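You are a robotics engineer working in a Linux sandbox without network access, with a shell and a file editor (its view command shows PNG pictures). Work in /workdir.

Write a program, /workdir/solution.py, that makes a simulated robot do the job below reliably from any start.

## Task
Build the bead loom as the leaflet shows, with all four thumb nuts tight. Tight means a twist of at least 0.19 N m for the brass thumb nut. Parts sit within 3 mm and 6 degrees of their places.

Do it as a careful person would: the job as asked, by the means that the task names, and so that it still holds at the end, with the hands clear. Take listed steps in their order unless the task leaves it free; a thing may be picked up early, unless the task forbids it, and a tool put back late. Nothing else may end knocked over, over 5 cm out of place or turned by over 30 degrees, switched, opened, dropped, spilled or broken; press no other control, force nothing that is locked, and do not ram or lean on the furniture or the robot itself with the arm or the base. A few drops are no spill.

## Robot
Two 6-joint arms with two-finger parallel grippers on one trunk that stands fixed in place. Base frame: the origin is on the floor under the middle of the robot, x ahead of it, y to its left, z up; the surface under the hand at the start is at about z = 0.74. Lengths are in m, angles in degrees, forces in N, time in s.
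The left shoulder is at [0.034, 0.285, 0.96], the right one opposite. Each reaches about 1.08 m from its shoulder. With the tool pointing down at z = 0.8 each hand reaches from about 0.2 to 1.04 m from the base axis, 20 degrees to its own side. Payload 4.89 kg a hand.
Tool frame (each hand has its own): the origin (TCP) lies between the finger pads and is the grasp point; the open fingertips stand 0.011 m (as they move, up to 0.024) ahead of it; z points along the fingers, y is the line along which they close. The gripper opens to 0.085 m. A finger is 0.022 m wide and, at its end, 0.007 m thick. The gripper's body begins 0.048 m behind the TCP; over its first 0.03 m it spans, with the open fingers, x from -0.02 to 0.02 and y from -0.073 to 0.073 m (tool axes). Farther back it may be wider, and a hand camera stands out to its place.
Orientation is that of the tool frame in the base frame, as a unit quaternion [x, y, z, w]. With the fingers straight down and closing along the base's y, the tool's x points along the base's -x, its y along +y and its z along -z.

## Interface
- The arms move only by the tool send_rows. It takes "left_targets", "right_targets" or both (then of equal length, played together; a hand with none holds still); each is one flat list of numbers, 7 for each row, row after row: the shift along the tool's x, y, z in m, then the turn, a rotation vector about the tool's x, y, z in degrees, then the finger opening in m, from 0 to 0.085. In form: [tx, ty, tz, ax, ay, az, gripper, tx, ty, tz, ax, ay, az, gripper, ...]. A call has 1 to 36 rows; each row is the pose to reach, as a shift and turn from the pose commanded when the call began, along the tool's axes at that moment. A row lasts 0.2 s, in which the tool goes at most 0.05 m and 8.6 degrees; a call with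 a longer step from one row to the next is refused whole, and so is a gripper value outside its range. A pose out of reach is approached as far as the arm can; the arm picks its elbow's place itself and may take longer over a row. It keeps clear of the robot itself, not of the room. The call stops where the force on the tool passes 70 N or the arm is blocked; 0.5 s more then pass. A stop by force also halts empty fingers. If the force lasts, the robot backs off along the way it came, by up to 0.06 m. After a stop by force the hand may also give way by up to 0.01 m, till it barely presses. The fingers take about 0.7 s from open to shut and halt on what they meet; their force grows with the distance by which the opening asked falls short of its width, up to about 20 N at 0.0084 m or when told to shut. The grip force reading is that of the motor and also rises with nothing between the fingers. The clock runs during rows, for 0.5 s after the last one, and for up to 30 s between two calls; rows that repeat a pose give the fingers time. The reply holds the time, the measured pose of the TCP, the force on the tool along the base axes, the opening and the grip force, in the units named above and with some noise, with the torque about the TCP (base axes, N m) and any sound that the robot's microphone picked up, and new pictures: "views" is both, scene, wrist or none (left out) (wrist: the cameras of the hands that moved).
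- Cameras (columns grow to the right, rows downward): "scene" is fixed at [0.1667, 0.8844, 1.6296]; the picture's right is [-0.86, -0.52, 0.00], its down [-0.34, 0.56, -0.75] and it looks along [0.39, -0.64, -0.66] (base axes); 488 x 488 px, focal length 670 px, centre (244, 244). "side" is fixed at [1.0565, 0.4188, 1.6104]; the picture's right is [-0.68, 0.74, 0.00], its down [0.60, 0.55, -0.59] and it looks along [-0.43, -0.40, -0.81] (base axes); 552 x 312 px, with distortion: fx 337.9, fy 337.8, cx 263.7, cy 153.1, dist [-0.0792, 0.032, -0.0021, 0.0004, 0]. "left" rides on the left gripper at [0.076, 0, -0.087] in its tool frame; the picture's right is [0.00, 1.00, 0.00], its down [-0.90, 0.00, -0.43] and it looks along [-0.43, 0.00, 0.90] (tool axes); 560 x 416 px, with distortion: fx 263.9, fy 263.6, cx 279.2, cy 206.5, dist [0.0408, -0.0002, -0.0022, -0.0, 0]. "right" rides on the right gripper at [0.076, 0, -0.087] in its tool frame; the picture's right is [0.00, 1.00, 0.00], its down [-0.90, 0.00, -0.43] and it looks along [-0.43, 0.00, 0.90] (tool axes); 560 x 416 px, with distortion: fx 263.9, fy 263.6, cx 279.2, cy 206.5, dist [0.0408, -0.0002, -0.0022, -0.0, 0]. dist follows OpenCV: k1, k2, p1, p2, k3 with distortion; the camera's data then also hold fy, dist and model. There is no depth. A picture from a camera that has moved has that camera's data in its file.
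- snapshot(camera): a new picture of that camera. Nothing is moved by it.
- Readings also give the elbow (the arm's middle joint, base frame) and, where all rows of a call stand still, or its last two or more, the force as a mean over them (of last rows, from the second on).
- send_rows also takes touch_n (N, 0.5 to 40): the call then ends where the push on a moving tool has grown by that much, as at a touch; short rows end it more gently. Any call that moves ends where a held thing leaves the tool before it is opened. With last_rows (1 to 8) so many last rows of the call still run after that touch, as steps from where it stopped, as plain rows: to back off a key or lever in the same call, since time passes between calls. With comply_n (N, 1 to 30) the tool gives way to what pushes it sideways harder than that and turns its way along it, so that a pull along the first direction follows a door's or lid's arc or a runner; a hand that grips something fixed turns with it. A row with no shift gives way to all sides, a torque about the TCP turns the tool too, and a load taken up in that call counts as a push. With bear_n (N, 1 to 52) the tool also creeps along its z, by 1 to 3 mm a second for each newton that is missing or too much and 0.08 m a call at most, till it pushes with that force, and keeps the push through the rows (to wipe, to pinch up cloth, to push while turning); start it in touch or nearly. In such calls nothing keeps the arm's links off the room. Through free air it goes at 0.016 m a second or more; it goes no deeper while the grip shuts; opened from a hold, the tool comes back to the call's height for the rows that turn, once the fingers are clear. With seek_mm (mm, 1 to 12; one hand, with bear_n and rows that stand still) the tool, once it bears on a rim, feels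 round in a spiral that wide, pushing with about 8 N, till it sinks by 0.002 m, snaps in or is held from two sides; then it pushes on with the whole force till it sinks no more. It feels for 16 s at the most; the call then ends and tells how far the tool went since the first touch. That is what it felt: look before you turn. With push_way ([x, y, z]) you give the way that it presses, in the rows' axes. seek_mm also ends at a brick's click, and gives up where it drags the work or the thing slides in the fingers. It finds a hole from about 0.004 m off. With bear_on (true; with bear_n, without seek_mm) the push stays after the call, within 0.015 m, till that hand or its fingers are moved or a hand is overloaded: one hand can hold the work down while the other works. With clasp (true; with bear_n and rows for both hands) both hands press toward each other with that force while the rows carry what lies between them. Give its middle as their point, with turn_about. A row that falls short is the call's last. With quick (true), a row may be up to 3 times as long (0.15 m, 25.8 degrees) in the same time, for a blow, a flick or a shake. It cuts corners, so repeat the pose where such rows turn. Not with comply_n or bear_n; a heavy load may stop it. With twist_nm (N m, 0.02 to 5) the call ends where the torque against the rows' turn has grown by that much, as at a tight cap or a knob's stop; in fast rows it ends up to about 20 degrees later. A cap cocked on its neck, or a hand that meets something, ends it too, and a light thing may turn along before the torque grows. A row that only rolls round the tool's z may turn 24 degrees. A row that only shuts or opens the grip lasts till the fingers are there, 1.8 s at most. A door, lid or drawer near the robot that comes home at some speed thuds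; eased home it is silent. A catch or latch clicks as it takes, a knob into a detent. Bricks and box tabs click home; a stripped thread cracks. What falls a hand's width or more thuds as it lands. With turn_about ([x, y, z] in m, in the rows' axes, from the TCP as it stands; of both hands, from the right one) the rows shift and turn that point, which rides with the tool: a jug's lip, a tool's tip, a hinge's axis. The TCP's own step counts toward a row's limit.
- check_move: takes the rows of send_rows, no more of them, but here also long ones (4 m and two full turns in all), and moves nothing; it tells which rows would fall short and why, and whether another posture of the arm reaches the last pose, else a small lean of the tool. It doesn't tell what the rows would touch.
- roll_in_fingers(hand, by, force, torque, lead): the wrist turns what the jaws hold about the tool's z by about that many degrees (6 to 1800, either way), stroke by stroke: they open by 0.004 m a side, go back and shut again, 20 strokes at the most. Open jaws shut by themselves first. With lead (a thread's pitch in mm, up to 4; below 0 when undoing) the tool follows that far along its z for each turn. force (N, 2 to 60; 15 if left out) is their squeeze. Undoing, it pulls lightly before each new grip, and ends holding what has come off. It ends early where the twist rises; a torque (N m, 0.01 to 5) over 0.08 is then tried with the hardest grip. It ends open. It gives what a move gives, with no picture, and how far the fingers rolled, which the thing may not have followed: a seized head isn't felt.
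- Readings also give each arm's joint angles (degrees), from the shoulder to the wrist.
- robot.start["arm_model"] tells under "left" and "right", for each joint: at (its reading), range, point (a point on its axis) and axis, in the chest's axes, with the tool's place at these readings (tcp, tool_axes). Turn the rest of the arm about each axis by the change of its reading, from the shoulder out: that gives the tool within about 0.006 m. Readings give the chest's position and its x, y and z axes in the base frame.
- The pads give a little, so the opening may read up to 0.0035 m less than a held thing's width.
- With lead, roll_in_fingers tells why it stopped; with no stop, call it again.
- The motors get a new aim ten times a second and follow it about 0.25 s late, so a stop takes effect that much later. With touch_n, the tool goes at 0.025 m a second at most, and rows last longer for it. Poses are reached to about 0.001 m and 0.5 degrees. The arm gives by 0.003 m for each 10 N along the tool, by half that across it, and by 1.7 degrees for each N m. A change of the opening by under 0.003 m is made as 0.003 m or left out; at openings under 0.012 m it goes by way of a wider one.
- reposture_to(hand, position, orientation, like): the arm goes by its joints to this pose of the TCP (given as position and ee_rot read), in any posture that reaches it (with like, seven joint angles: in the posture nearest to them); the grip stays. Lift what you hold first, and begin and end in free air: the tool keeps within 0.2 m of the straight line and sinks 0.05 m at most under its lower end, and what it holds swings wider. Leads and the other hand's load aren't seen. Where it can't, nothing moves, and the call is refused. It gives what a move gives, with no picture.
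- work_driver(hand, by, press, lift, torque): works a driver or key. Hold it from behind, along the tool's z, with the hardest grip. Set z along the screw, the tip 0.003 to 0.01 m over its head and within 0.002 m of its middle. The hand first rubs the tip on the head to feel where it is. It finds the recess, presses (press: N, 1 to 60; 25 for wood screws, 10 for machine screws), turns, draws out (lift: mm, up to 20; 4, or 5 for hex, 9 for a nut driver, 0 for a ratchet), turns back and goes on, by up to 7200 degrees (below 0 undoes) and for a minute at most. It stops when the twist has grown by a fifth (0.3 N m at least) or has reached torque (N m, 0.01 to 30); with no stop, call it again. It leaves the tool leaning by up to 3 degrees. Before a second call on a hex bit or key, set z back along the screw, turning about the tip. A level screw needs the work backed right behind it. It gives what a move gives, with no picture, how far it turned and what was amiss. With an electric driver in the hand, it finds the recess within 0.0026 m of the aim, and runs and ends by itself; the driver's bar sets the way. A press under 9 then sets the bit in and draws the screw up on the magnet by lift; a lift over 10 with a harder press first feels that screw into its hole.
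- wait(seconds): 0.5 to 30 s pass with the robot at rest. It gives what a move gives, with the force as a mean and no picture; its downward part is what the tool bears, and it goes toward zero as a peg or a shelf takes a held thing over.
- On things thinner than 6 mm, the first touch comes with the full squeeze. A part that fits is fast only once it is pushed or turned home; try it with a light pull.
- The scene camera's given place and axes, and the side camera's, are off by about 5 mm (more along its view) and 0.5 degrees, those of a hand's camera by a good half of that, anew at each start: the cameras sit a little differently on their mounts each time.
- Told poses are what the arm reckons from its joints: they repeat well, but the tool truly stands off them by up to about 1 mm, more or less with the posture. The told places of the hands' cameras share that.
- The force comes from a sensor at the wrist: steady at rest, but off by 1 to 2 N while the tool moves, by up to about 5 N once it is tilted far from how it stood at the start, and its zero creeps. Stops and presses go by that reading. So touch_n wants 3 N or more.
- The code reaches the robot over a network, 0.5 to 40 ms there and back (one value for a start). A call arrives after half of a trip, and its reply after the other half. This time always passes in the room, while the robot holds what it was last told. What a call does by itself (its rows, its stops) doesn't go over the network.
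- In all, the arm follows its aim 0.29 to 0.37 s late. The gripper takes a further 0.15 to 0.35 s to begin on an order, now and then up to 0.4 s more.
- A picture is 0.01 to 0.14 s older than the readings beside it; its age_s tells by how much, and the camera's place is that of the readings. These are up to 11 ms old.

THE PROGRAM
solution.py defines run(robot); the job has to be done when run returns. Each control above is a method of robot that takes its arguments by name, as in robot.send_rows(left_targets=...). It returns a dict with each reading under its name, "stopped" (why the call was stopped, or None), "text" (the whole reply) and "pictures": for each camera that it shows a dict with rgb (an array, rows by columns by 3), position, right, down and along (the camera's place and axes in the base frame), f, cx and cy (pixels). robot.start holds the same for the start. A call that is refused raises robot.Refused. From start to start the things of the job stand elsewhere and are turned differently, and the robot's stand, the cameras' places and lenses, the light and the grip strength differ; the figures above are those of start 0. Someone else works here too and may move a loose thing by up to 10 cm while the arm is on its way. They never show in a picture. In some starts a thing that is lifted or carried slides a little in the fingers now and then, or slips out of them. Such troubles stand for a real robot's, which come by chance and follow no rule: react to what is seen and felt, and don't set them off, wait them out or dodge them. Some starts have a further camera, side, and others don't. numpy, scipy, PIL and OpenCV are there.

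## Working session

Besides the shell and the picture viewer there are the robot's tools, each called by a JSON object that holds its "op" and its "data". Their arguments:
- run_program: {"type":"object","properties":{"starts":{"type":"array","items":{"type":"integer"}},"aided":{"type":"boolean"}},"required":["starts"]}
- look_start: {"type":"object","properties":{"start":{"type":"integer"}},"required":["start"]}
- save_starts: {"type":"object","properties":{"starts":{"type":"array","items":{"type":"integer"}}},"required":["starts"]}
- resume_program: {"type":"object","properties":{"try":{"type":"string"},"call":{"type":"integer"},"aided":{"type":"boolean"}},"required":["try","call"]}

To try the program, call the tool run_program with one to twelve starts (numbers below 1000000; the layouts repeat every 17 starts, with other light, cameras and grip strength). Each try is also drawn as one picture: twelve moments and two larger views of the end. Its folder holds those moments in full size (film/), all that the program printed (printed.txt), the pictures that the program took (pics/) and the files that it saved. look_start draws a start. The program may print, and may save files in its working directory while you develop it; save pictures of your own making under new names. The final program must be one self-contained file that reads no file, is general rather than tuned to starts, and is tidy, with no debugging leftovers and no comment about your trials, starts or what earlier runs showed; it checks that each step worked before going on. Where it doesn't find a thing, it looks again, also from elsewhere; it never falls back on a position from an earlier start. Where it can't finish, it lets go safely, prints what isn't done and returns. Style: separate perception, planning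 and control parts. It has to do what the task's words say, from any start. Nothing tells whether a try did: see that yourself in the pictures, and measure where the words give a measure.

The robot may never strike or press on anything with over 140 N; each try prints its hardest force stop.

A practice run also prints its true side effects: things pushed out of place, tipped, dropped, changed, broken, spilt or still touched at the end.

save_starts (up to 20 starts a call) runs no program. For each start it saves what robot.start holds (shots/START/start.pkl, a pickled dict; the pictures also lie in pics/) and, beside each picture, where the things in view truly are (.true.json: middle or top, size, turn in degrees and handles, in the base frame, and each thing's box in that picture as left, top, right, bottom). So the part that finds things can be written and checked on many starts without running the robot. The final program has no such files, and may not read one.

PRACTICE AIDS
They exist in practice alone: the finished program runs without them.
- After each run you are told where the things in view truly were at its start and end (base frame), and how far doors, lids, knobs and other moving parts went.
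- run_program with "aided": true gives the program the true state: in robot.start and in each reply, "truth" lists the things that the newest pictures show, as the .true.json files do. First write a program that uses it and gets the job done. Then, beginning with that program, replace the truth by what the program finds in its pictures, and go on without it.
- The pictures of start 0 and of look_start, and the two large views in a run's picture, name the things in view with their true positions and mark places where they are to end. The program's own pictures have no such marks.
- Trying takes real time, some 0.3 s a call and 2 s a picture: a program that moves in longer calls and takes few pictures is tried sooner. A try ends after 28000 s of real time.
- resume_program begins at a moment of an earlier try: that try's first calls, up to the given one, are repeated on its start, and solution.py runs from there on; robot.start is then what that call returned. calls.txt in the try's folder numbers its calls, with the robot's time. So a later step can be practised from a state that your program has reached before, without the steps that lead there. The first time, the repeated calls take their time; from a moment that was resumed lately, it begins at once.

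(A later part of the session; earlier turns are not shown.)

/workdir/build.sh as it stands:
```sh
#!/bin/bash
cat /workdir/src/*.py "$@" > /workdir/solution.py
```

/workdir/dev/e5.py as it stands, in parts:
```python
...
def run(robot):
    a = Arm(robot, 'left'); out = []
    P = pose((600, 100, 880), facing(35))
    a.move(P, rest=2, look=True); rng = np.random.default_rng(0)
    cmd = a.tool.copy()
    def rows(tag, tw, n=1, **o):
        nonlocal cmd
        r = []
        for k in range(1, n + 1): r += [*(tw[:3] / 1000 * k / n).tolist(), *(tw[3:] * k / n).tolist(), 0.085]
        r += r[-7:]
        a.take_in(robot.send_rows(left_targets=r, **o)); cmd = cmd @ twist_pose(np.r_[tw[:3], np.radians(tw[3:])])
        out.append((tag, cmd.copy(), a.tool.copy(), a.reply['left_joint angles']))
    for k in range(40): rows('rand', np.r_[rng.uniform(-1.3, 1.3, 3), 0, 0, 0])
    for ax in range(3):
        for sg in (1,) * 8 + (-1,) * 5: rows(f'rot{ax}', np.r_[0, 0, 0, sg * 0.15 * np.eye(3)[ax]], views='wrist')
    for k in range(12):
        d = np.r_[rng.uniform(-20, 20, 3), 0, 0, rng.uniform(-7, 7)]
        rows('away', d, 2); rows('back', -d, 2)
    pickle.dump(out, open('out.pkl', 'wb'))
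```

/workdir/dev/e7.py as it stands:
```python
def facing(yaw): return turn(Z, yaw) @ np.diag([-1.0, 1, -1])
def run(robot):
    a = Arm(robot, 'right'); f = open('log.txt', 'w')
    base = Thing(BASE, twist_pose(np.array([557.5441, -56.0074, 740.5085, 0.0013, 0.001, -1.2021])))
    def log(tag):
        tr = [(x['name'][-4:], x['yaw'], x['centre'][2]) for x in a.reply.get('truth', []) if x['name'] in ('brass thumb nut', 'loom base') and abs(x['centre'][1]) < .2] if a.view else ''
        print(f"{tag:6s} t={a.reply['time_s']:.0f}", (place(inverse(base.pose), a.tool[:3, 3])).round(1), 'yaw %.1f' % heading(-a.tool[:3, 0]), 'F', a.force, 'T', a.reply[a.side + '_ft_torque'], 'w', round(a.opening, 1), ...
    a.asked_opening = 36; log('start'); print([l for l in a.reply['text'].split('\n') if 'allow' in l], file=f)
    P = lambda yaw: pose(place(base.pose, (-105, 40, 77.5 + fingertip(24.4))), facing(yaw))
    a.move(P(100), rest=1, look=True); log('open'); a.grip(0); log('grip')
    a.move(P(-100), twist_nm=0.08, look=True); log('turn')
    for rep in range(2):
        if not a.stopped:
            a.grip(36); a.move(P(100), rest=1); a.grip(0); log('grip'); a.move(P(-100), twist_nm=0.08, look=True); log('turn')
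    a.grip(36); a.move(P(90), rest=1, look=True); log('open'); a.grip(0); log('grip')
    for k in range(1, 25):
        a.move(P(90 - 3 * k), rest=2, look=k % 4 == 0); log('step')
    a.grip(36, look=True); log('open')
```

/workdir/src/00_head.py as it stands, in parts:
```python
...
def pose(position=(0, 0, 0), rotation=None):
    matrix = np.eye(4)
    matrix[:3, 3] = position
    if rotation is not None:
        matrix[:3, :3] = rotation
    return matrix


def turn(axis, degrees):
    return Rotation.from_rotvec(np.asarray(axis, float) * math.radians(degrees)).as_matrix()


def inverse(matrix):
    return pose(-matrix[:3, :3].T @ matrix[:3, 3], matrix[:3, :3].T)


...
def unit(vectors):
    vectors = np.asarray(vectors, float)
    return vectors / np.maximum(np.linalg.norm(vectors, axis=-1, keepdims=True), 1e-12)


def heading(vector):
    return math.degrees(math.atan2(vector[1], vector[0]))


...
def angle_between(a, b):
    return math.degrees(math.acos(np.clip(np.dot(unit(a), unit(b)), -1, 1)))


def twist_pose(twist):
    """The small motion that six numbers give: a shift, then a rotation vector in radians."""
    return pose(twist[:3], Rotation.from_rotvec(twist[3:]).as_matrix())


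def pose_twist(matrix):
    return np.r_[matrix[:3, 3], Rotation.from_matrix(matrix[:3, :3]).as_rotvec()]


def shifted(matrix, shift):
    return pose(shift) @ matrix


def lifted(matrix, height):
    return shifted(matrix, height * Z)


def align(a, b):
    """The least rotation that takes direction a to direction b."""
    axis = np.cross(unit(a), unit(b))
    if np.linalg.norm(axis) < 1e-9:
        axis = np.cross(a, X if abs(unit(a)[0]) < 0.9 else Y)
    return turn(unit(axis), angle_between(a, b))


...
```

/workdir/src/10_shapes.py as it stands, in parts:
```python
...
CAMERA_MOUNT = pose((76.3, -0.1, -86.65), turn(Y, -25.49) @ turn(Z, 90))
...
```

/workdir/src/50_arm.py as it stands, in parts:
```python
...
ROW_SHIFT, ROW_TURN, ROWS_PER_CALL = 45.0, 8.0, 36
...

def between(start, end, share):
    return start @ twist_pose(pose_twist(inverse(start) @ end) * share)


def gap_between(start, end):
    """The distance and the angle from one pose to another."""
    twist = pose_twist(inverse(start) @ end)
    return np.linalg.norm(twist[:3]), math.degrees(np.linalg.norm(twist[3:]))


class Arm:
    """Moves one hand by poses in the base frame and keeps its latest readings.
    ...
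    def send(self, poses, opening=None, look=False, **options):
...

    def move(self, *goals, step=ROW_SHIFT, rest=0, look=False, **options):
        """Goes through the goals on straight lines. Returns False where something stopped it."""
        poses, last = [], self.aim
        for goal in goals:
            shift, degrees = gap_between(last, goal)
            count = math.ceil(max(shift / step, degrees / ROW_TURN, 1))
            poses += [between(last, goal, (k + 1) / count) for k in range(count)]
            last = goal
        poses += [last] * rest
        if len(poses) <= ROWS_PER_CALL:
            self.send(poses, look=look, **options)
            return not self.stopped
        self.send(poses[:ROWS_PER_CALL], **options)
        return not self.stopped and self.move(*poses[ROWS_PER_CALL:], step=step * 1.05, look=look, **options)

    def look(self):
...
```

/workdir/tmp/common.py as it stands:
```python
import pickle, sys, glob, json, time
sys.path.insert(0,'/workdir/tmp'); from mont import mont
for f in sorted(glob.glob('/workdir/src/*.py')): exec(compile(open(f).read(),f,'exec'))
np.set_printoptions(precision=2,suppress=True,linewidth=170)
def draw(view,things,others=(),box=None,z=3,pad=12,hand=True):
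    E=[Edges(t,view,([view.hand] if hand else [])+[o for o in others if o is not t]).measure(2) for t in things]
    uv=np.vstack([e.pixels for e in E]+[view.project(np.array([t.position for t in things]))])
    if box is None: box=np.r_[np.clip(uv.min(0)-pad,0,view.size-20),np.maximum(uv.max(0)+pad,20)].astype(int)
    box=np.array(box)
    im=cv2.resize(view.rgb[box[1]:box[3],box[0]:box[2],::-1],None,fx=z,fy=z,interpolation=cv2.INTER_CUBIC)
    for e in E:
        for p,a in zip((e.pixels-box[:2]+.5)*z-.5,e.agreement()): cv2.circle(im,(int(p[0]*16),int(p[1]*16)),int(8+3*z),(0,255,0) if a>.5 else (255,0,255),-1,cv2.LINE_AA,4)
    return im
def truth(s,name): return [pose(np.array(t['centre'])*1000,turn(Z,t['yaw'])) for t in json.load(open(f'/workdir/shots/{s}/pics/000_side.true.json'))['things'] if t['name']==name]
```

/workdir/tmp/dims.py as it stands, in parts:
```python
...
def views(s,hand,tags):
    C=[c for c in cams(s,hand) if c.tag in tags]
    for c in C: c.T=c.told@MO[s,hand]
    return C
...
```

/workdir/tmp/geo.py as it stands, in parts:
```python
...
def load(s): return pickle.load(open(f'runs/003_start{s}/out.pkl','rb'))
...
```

```bash
cd /workdir && cut -c1-230 $(ls -d runs/* | tail -1)/log.txt | sed 's/  */ /g'
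```

```text
start t=507 [-105.1 39.6 105.8] yaw -119.1 F [-0.2 -0.5 -0.1] T [0.06, -0.04, 0.01] w 35.6 0.2 
[]
open t=508 [-104. 41.2 105.5] yaw -142.6 F [ 0.4 -0.1 0. ] T [-0.01, 0.06, 0.01] w 35.6 0.1 [('base', -69.0, 0.783), (' nut', -96.0, 0.823)]
grip t=510 [-104.5 41. 105.8] yaw -142.5 F [-1.4 2.4 -0.1] T [-0.01, 0.04, 0.02] w 24.8 20.8 
turn t=512 [-105.1 41. 105.4] yaw -100.1 F [ 1.4 0.9 10.4] T [-0.02, 0.0, 0.0] w 24.8 21.4 [('base', -69.0, 0.783), (' nut', -54.0, 0.823)]
grip t=518 [-104.5 39.4 100.4] yaw -142.7 F [0.3 0.6 0.2] T [-0.03, 0.04, 0.01] w 24.8 20.9 
turn t=520 [-103.3 40. 100.4] yaw -100.0 F [ 0.9 -3.1 -0.1] T [-0.16, -0.08, -0.03] w 24.8 20.6 [('base', -69.0, 0.783), (' nut', -11.0, 0.823)]
grip t=526 [-104.3 40.1 101.1] yaw -142.9 F [-1.2 2.8 -0.4] T [0.0, 0.0, 0.02] w 24.8 20.8 
turn t=528 [-103.8 41. 101.3] yaw -100.2 F [0.3 0.1 0.4] T [0.01, 0.02, -0.01] w 24.8 20.5 [('base', -69.0, 0.783), (' nut', 31.0, 0.823)]
open t=531 [-103.5 40.9 101.5] yaw -143.1 F [ 0.1 0. -0.1] T [-0.02, -0.01, -0.01] w 36.0 0.1 [('base', -69.0, 0.783), (' nut', 31.0, 0.823)]
grip t=534 [-104.1 40.7 101.6] yaw -143.0 F [-1.2 2.3 0.2] T [0.07, 0.14, 0.01] w 24.8 20.9 
step t=534 [-104.1 40.7 101.6] yaw -143.0 F [-1.1 3.8 -0.2] T [0.09, 0.09, 0.03] w 24.8 21.0 
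step t=535 [-103.4 40.9 101.6] yaw -143.0 F [-0.6 5.5 0.1] T [0.0, 0.04, 0.03] w 24.8 21.1 
step t=536 [-102.2 41.5 101.6] yaw -143.5 F [-0.4 6. 0. ] T [-0.11, -0.05, 0.03] w 24.8 20.3 
step t=537 [-101.5 41.3 101.4] yaw -143.5 F [-1.1 5.5 0.1] T [-0.03, -0.01, 0.03] w 24.8 21.1 [('base', -69.0, 0.783), (' nut', 30.0, 0.823)]
step t=538 [-100. 41.7 101.1] yaw -143.5 F [-1.9 4.9 -0.2] T [-0.05, -0.04, 0.03] w 24.8 21.1 
step t=539 [-99. 42. 101.1] yaw -143.5 F [-1.3 5.7 0.2] T [-0.04, -0.01, 0.0] w 24.8 20.7 
step t=540 [-99. 42. 101.1] yaw -143.9 F [-2.1 4.7 0. ] T [-0.02, 0.01, 0.03] w 24.8 21.0 
step t=541 [-98.2 42.3 101.6] yaw -144.0 F [-0.9 4.6 0.3] T [0.07, 0.03, 0.01] w 24.8 20.8 [('base', -70.0, 0.783), (' nut', 29.0, 0.823)]
step t=542 [-97.2 42.7 101.7] yaw -144.0 F [-0.7 4.4 -0.2] T [0.06, 0.04, 0.01] w 24.8 21.1 
step t=542 [-96.4 42.8 101.7] yaw -144.0 F [-1.3 4.8 -0.6] T [-0.03, -0.02, 0.02] w 24.8 20.0 
step t=543 [-95.8 43. 101.6] yaw -144.4 F [-1.1 5.1 -0.4] T [0.0, -0.03, 0.04] w 24.8 20.6 
step t=544 [-95. 43. 101.2] yaw -144.4 F [-1.1 5.3 -0.4] T [0.01, 0.06, 0.01] w 24.8 21.2 [('base', -70.0, 0.783), (' nut', 28.0, 0.823)]
step t=545 [-94.6 43.1 101.2] yaw -144.4 F [-1.1 5.5 -0.5] T [-0.06, 0.0, 0.03] w 24.8 20.8 
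step t=546 [-92.9 42.9 101.2] yaw -144.5 F [-0.7 4.9 0. ] T [-0.01, -0.05, 0.02] w 24.8 20.8 
step t=547 [-92.4 43.1 101.2] yaw -144.9 F [-0.8 5. -0.2] T [-0.04, -0.02, 0.01] w 24.8 21.0 
step t=548 [-91.2 43.7 101.1] yaw -144.9 F [-1.3 5.3 0. ] T [-0.12, -0.01, 0.04] w 24.8 20.5 [('base', -71.0, 0.783), (' nut', 27.0, 0.823)]
step t=549 [-90.1 43.8 100.8] yaw -144.8 F [-1.3 5.6 -0.4] T [-0.09, -0.06, 0.02] w 24.8 21.5 
step t=550 [-89.1 43.4 101.1] yaw -145.3 F [-1.1 5.3 0. ] T [-0.1, -0.02, -0.02] w 24.8 20.6 
step t=555 [-103. 39.4 101. ] yaw 33.1 F [ 0.1 -4.1 0.8] T [-0.11, -0.11, -0.02] w 23.2 21.0 
step t=556 [-104.7 39.9 101.4] yaw 30.2 F [-1. -4.4 -0.4] T [-0.13, -0.12, 0.04] w 22.8 20.6 [('base', -68.0, 0.783), (' nut', -172.0, 0.823)]
step t=558 [-105.1 39.8 101.4] yaw 27.2 F [ 1.7 -3.8 0.2] T [-0.05, 0.02, 0.04] w 22.8 20.8 
step t=559 [-105.1 39.8 101.4] yaw 24.1 F [-1.2 -3.4 0. ] T [-0.02, -0.02, 0.04] w 22.8 21.7 
step t=560 [-105. 39.9 101.3] yaw 21.3 F [-1.3 -3.4 0.1] T [-0.14, -0.07, 0.01] w 22.8 20.4 
step t=562 [-105.3 40. 101.4] yaw 17.9 F [ 1.4 -2.4 0.2] T [0.01, -0.02, 0.0] w 23.2 21.2 [('base', -68.0, 0.783), (' nut', 175.0, 0.823)]
open t=563 [-106.3 40.3 102.2] yaw 17.9 F [ 0. -0.3 0.1] T [0.05, -0.01, 0.01] w 36.4 0.1 [('base', -68.0, 0.783), (' nut', 176.0, 0.823)]
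```

```bash
cd /workdir
python - <<'E'
s=open('/workdir/src/50_arm.py').read()
s=s.replace('''def between(start, end, share):
    return start @ twist_pose(pose_twist(inverse(start) @ end) * share)
''','''def facing(yaw):
    """Fingers straight down; at yaw 0 they close along y and the camera is on the robot's side."""
    return turn(Z, yaw) @ np.diag([-1.0, 1.0, -1.0])


def yaw_of(tool):
    return heading(-(align(tool[:3, 2], -Z) @ tool[:3, 0]))


def path(start, end, step=ROW_SHIFT, turn_step=ROW_TURN):
    """Poses along a straight line. The wrist turns by way of yaw 0, as it cannot go right round."""
    yaws = yaw_of(start), yaw_of(end)
    leans = [tool[:3, :3] @ facing(yaw).T for tool, yaw in zip((start, end), yaws)]
    leans = [Rotation.from_matrix(lean).as_rotvec() for lean in leans]
    degrees = math.hypot(yaws[1] - yaws[0], math.degrees(np.linalg.norm(leans[1] - leans[0])))
    count = math.ceil(max(gap_between(start, end)[0] / step, degrees / turn_step, 1))
    return [pose(start[:3, 3] + share * (end[:3, 3] - start[:3, 3]),
                 Rotation.from_rotvec(leans[0] + share * (leans[1] - leans[0])).as_matrix()
                 @ facing(yaws[0] + share * (yaws[1] - yaws[0]))) for share in np.arange(1, count + 1) / count]
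''')
s=s.replace('''        poses, last = [], self.aim
        for goal in goals:
            shift, degrees = gap_between(last, goal)
            count = math.ceil(max(shift / step, degrees / ROW_TURN, 1))
            poses += [between(last, goal, (k + 1) / count) for k in range(count)]
            last = goal
        poses += [last] * rest
        if len(poses) <= ROWS_PER_CALL:
            self.send(poses, look=look, **options)
            return not self.stopped
        self.send(poses[:ROWS_PER_CALL], **options)
        return not self.stopped and self.move(*poses[ROWS_PER_CALL:], step=step * 1.05, look=look, **options)
''','''        poses = [tool for start, end in zip((self.aim, *goals), goals) for tool in path(start, end, step, turn_step)]
        poses += [goals[-1]] * rest
        while poses:
            count = sum(1 for _ in itertools.takewhile(lambda tool: abs(yaw_of(tool) - yaw_of(self.aim)) < 170,
                                                       poses[:ROWS_PER_CALL]))
            self.send(poses[:count], look=look and count == len(poses), **options)
            poses = [] if self.stopped else poses[count:]
        return not self.stopped
''').replace("def move(self, *goals, step=ROW_SHIFT, rest=0","def move(self, *goals, step=ROW_SHIFT, turn_step=ROW_TURN, rest=0")
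open('/workdir/src/50_arm.py','w').write(s)
s=open('/workdir/dev/e7.py').read()
s=s.replace("def facing(yaw): return turn(Z, yaw) @ np.diag([-1.0, 1, -1])\n","")
s=s.replace("a.move(P(-100), twist_nm=0.08, look=True)","a.move(P(-60), twist_nm=0.1, turn_step=20, look=True)").replace("range(2)","range(3)").replace("P(100), rest=1","P(100), turn_step=20, rest=1")
open('/workdir/dev/e7.py','w').write(s)
E
./build.sh dev/e7.py
```

```text
(no output)
```

{"op": "resume_program", "data": {"try": "010_start16", "call": 227, "aided": true}}

```text
start 16: the program ran to its end; ended at 563 s after 36 calls; force stops 0; side effects: none; picture: runs/012_start16/film.png
truly, at the start (base frame, m): loom base middle [0.557, -0.056, 0.783], turned -69.0 degrees; loom cheek middle [0.492, 0.185, 0.769], turned -86.0 degrees; axle keeper middle [0.486, 0.279, 0.753], turned -86.0 degrees; loom cheek middle [0.549, 0.189, 0.769], turned -86.0 degrees; axle keeper middle [0.544, 0.282, 0.753], turned -86.0 degrees; loom cheek middle [0.607, 0.192, 0.769], turned -86.0 degrees; axle keeper middle [0.602, 0.286, 0.753], turned -86.0 degrees; loom cheek middle [0.665, 0.196, 0.769], turned -86.0 degrees; axle keeper middle [0.659, 0.29, 0.753], turned -86.0 degrees; warp roller middle [0.61, -0.298, 0.762], turned -90.0 degrees; spring bar middle [0.61, -0.342, 0.762], turned -90.0 degrees; warp roller middle [0.61, -0.386, 0.762], turned -90.0 degrees; spring bar middle [0.61, -0.43, 0.762], turned -90.0 degrees; bead dish middle [0.494, -0.425, 0.755], turned 0.0 degrees; brass thumb nut middle [0.452, -0.342, 0.753], turned 18.0 degrees; brass thumb nut middle [0.643, -0.487, 0.748], turned -103.0 degrees
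truly, at the end (base frame, m): loom base middle [0.558, -0.056, 0.783], turned -69.0 degrees; loom cheek middle [0.486, 0.184, 0.769], turned -86.0 degrees; axle keeper middle [0.632, -0.14, 0.786], turned -62.0 degrees; axle keeper middle [0.558, -0.168, 0.809], turned -65.0 degrees; loom cheek middle [0.558, 0.057, 0.782], turned -69.0 degrees; axle keeper middle [0.558, 0.057, 0.807], turned -69.0 degrees; loom cheek middle [0.483, 0.028, 0.782], turned -69.0 degrees; axle keeper middle [0.483, 0.029, 0.807], turned -69.0 degrees; warp roller middle [0.513, 0.061, 0.796], turned -69.0 degrees; spring bar middle [0.528, 0.026, 0.796], turned -69.0 degrees; warp roller middle [0.604, -0.172, 0.783], turned -69.0 degrees; spring bar middle [0.596, -0.131, 0.782], turned -66.0 degrees; bead dish middle [0.558, -0.056, 0.768], turned -69.0 degrees; brass thumb nut middle [0.558, 0.056, 0.822], turned 0.0 degrees; brass thumb nut middle [0.643, -0.487, 0.748], turned -103.0 degrees; brass thumb nut middle [0.515, -0.305, 0.753], turned 90.0 degrees
```

```bash
cd /workdir && cut -c1-230 $(ls -d runs/* | tail -1)/log.txt | sed 's/  */ /g'
```

```text
start t=507 [-105.1 39.6 105.8] yaw -119.1 F [-0.2 -0.5 -0.1] T [0.06, -0.04, 0.01] w 35.6 0.2 
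[]
open t=511 [-105.1 40.8 101.9] yaw 99.8 F [-0.5 -0.3 -0.4] T [0.02, -0.08, 0.02] w 35.6 0.0 [('base', -69.0, 0.783), (' nut', -96.0, 0.823)]
grip t=513 [-105.2 40.6 102. ] yaw 99.9 F [-0.8 0.3 0.1] T [-0.04, 0.06, 0.03] w 24.0 20.9 
turn t=515 [-104.6 40.7 101.2] yaw -60.4 F [-0.3 -3.8 -0.1] T [-0.01, -0.09, 0.03] w 23.2 21.1 [('base', -69.0, 0.783), (' nut', 98.0, 0.822)]
grip t=521 [-105.6 40.9 101.1] yaw 99.8 F [ 0.4 0. -0.1] T [0.01, -0.02, 0.01] w 24.8 21.1 
turn t=523 [-105.4 39.4 101.9] yaw 13.5 F [-1.3 -1.5 0.8] T [0.11, 0.03, -0.01] w 23.2 21.1 stopped in row 7 (right hand): the torque grew by the amount [('base', -69.0, 0.783), (' nut', 36.0, 0.822)]
open t=527 [-104.9 39.7 101.8] yaw 89.9 F [-0.2 -0.1 -0.2] T [0.0, -0.04, 0.01] w 36.4 0.0 [('base', -69.0, 0.783), (' nut', 38.0, 0.822)]
grip t=529 [-105. 39.8 101.8] yaw 89.8 F [ 0.5 -0.5 0.3] T [0.08, -0.05, 0.02] w 24.8 21.2 
step t=530 [-105. 39.8 101.8] yaw 86.9 F [ 0. -0.2 2.4] T [-0.06, 0.04, 0.04] w 24.8 21.3 
step t=532 [-105. 39.8 101.7] yaw 84.0 F [0.2 0.1 2.7] T [-0.06, 0.03, -0.01] w 24.8 21.2 
step t=533 [-105. 39.8 101.7] yaw 80.9 F [ 0.1 -0.5 3.1] T [0.02, 0.04, 0.06] w 24.8 20.1 
step t=534 [-104.7 39.8 101.9] yaw 78.1 F [-0.2 -0.3 2.8] T [0.01, -0.03, 0.05] w 24.8 20.9 [('base', -69.0, 0.783), (' nut', 27.0, 0.822)]
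step t=535 [-104.7 39.8 101.9] yaw 75.2 F [ 0. -0.8 3.1] T [0.06, -0.01, 0.07] w 24.8 21.4 
step t=537 [-104.7 39.8 101.9] yaw 72.2 F [ 0.1 -0.2 3. ] T [-0.03, 0.01, 0.07] w 24.8 20.9 
step t=538 [-104.8 39.7 101.9] yaw 69.3 F [ 0.4 -0.3 2.3] T [0.04, 0.02, 0.09] w 24.8 20.9 
step t=539 [-104.9 39.8 101.8] yaw 66.1 F [-0.1 0.1 3. ] T [-0.05, -0.02, 0.09] w 24.8 20.4 [('base', -69.0, 0.783), (' nut', 15.0, 0.822)]
step t=540 [-105. 39.9 101.7] yaw 63.0 F [ 0.3 -0.1 2.9] T [0.0, 0.02, 0.15] w 24.8 21.2 
step t=542 [-105. 39.9 101.5] yaw 60.0 F [0.1 0.3 2.9] T [0.02, 0.03, 0.11] w 24.8 20.4 
step t=543 [-104.8 39.7 101.4] yaw 56.9 F [0. 0.2 2.7] T [-0.04, -0.02, 0.09] w 24.8 20.7 
step t=544 [-105.3 40. 101.2] yaw 53.7 F [ 0. -1.1 3.3] T [0.13, 0.0, 0.09] w 24.8 21.2 [('base', -69.0, 0.783), (' nut', 14.0, 0.822)]
step t=546 [-105.3 39.9 101.1] yaw 51.1 F [-0.5 -0.5 2.9] T [0.04, -0.12, 0.04] w 24.8 20.6 
step t=547 [-105.1 39.9 100.8] yaw 48.0 F [ 0. -0.4 2.5] T [-0.05, -0.07, 0.03] w 24.4 21.2 
step t=548 [-105.4 40. 100.7] yaw 44.8 F [-0.1 0.1 0.5] T [-0.04, 0.0, 0.0] w 24.0 20.6 
step t=550 [-105.4 40.3 100.4] yaw 41.9 F [ 0.1 -0.2 0.3] T [-0.01, 0.08, -0.06] w 24.0 21.2 [('base', -69.0, 0.783), (' nut', 14.0, 0.822)]
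step t=551 [-105.3 40. 100.4] yaw 39.2 F [-1.3 2.6 0.2] T [-0.02, -0.01, -0.06] w 23.2 20.7 
step t=553 [-105. 40.5 100.5] yaw 35.7 F [-0.7 -0.4 0.1] T [0.0, -0.06, -0.05] w 23.2 20.4 
step t=554 [-104.8 40.5 100.8] yaw 33.4 F [ 0.5 -0.1 0.3] T [-0.06, 0.02, 0.14] w 23.2 20.6 
step t=556 [-104.6 40.7 101. ] yaw 30.1 F [ 0.3 -0.1 -0.2] T [0.07, -0.1, 0.12] w 23.2 20.6 [('base', -69.0, 0.784), (' nut', 8.0, 0.823)]
step t=557 [-104.6 40.4 101.2] yaw 27.2 F [ 0.8 0.8 -0.2] T [0.0, 0.0, 0.17] w 23.2 20.8 
step t=558 [-104.6 40.6 100.8] yaw 24.2 F [ 1.3 0.7 -0.1] T [-0.01, -0.02, 0.22] w 23.2 20.7 
step t=559 [-104.9 39.8 101.7] yaw 21.1 F [ 1. 0.2 -0.7] T [0.03, -0.11, 0.23] w 23.2 20.7 
step t=561 [-104.9 40. 100.9] yaw 18.3 F [0.7 1.1 0.2] T [-0.15, -0.04, 0.26] w 23.6 20.9 [('base', -69.0, 0.784), (' nut', 0.0, 0.823)]
open t=563 [-105.1 40.4 101.5] yaw 17.8 F [ 0.2 -0.3 -0.2] T [0.03, 0.03, 0.02] w 36.0 0.0 [('base', -69.0, 0.783), (' nut', 0.0, 0.822)]
```

```bash
cd /workdir
python - <<'E'
import pickle, numpy as np
for s in (0,5):
    st=pickle.load(open(f'/workdir/shots/{s}/start.pkl','rb'))
    for side in ('left','right'):
        m=st['arm_model'][side]
        if s==0 and side=='left': print(m)
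        elif side=='right': print(s,side,m['joints'][:2] if 'joints' in m else None, st['chest position'])
E
```

```text
{'at': [11.03, 8.53, 0.0, 90.05, 98.57, 90.01, 11.05], 'range': [[-170.0, 170.0], [-95.0, 112.0], [0.0, 0.0], [2.0, 164.0], [-66.0, 273.0], [-170.0, 170.0], [-175.0, 175.0]], 'point': [[0.06, 0.42, 0.0], [0.0336, 0.2845, 0.0], [0.0336, 0.2845, 0.0], [0.1206, 0.4011, 0.4203], [0.501, 0.3269, 0.3618], [0.4767, 0.2022, 0.3618], [0.5748, 0.1831, 0.2618]], 'axis': [[0.0, 0.0, -1.0], [0.1914, 0.9815, 0.0], [0.0, 0.0, 0.0], [0.1914, 0.9815, 0.0], [-0.1914, -0.9815, 0.0], [0.9815, -0.1914, -0.0001], [0.0001, -0.0002, 1.0]], 'slides': [False, False, False, False, False, False, False], 'tcp': [0.5748, 0.1831, 0.1198], 'tool_axes': [[-1.0, -0.0003, 0.0001], [-0.0003, 1.0, 0.0002], [-0.0001, 0.0002, -1.0]]}
0 right None [-0.0001, -0.0001, 0.9601]
5 right None [-0.0001, -0.0001, 0.9599]
```

```bash
cd /workdir && cat > src/40_reach.py <<'E'


# ============================================================================ planning: what the arms reach

SIDES = {'left': 1, 'right': -1}
LONGEST_STRETCH, WRIST_RANGE = 795.0, 160.0


def facing(yaw, lean=0.0):
    """Fingers down, leaning away from the camera; at yaw 0 the camera is on the robot's side."""
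    return turn(Z, yaw) @ turn(Y, -lean) @ np.diag([-1.0, 1.0, -1.0])


def yaw_of(tool):
    return heading(-(align(tool[:3, 2], -Z) @ tool[:3, 0]))


def lean_of(tool):
    return angle_between(tool[:3, 2], -Z)


def shoulder(side):
    return np.array([60.0, 420.0 * SIDES[side], 960.0])


def posture(side, tool):
    """How far the arm stretches from shoulder to wrist, and the heading of its plane."""
    wrist = tool[:3, 3] - 242 * tool[:3, 2] - shoulder(side)
    aside = math.degrees(math.asin(min(1.0, 134 / max(math.hypot(*wrist[:2]), 1.0))))
    plane = heading(wrist) + SIDES[side] * aside
    across = turn(Z, plane) @ Y
    return np.linalg.norm(wrist - (wrist @ across) * across - 100 * unit(np.cross(tool[:3, 2], across))), plane


def reachable(side, tool):
    stretch, plane = posture(side, tool)
    return stretch < LONGEST_STRETCH and abs(yaw_of(tool) - plane) < WRIST_RANGE


def pulled_in(side, tool):
    """The pose, moved toward the shoulder as far as it takes to reach it."""
    while posture(side, tool)[0] > LONGEST_STRETCH - 10:
        tool = shifted(tool, 10 * unit((shoulder(side) - tool[:3, 3]) * (1, 1, 0)))
    return tool


def viewpoint(spot, distance, yaw, lean=0.0):
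    """The hand's pose that puts a spot in the middle of what its camera sees beside the fingers."""
    rotation = facing(yaw, lean)
    return pose(spot - rotation @ (distance * turn(Y, -12) @ Z + CAMERA_MOUNT[:3, 3]), rotation)
E
python - <<'E'
s=open('/workdir/src/50_arm.py').read()
a=s.index('def facing(yaw)'); b=s.index('def path(')
open('/workdir/src/50_arm.py','w').write(s[:a]+s[b:])
E
cat > dev/e8.py <<'E'
import pickle
def run(robot):
    A = {s: Arm(robot, s) for s in SIDES}; out = []
    T = robot.start['truth']; get = lambda *n: [np.array(x['centre']) * 1000 for x in T if x['name'] in n]
    base = get('loom base')[0] * (1, 1, 0) + 762 * Z
    park = lambda s: pose((430, 520 * SIDES[s], 1060), facing(0))
    def see(a, tag, tool):
        ok = a.move(pulled_in(a.side, tool), rest=1, look=True)
        out.append((tag, a.side, a.reply['pictures'][a.side], a.opening))
        if not ok or gap_between(a.tool, pulled_in(a.side, tool))[0] > 2: print(tag, a.side, a.stopped, gap_between(a.tool, pulled_in(a.side, tool)))
    A['left'].move(park('left'))
    for s, names in (('right', ('warp roller', 'spring bar', 'bead dish', 'brass thumb nut')), ('left', ('loom cheek', 'axle keeper'))):
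        a = A[s]
        for x in (520, 720): see(a, 'over', pose((x, 240 * SIDES[s], 1100), facing(0)))
        a.move(pulled_in(s, lifted(viewpoint(base, 230, 0), 100)))
        for yaw in (-70, 70, 0):
            a.asked_opening = 35 if yaw == 0 else 85
            see(a, 'calib', viewpoint(base, 230, yaw, 8))
        a.asked_opening = 85
        a.move(lifted(a.tool, 90))
        p = np.array(get(*names)); spot = (p.min(0) + p.max(0)) / 2; spot[2] = 755
        for yaw in (-105, 0, 105): see(a, 'inspect', viewpoint(spot, 320, yaw, 12))
        a.move(park(s))
    pickle.dump((out, T), open('out.pkl', 'wb'))
E
./build.sh dev/e8.py; python - <<'E'
exec(open('/workdir/tmp/common.py').read())
print(posture('left',pose((574.8,183.1,1079.7),facing(0))), np.hypot(450.6,361.8))
print(viewpoint(np.array([600,0,762.]),230,0,8), viewpoint(np.array([600,0,755.]),320,105,12))
E
```

```text
(np.float64(577.8296708696496), -11.033197281732894) 577.875073004538
[[ -0.99   0.     0.14 608.95]
 [  0.     1.     0.     0.1 ]
 [ -0.14   0.    -0.99 902.94]
 [  0.     0.     0.     1.  ]] [[  0.25  -0.97  -0.05 609.61]
 [ -0.94  -0.26   0.2  -36.26]
 [ -0.21   0.    -0.98 978.44]
 [  0.     0.     0.     1.  ]]
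```

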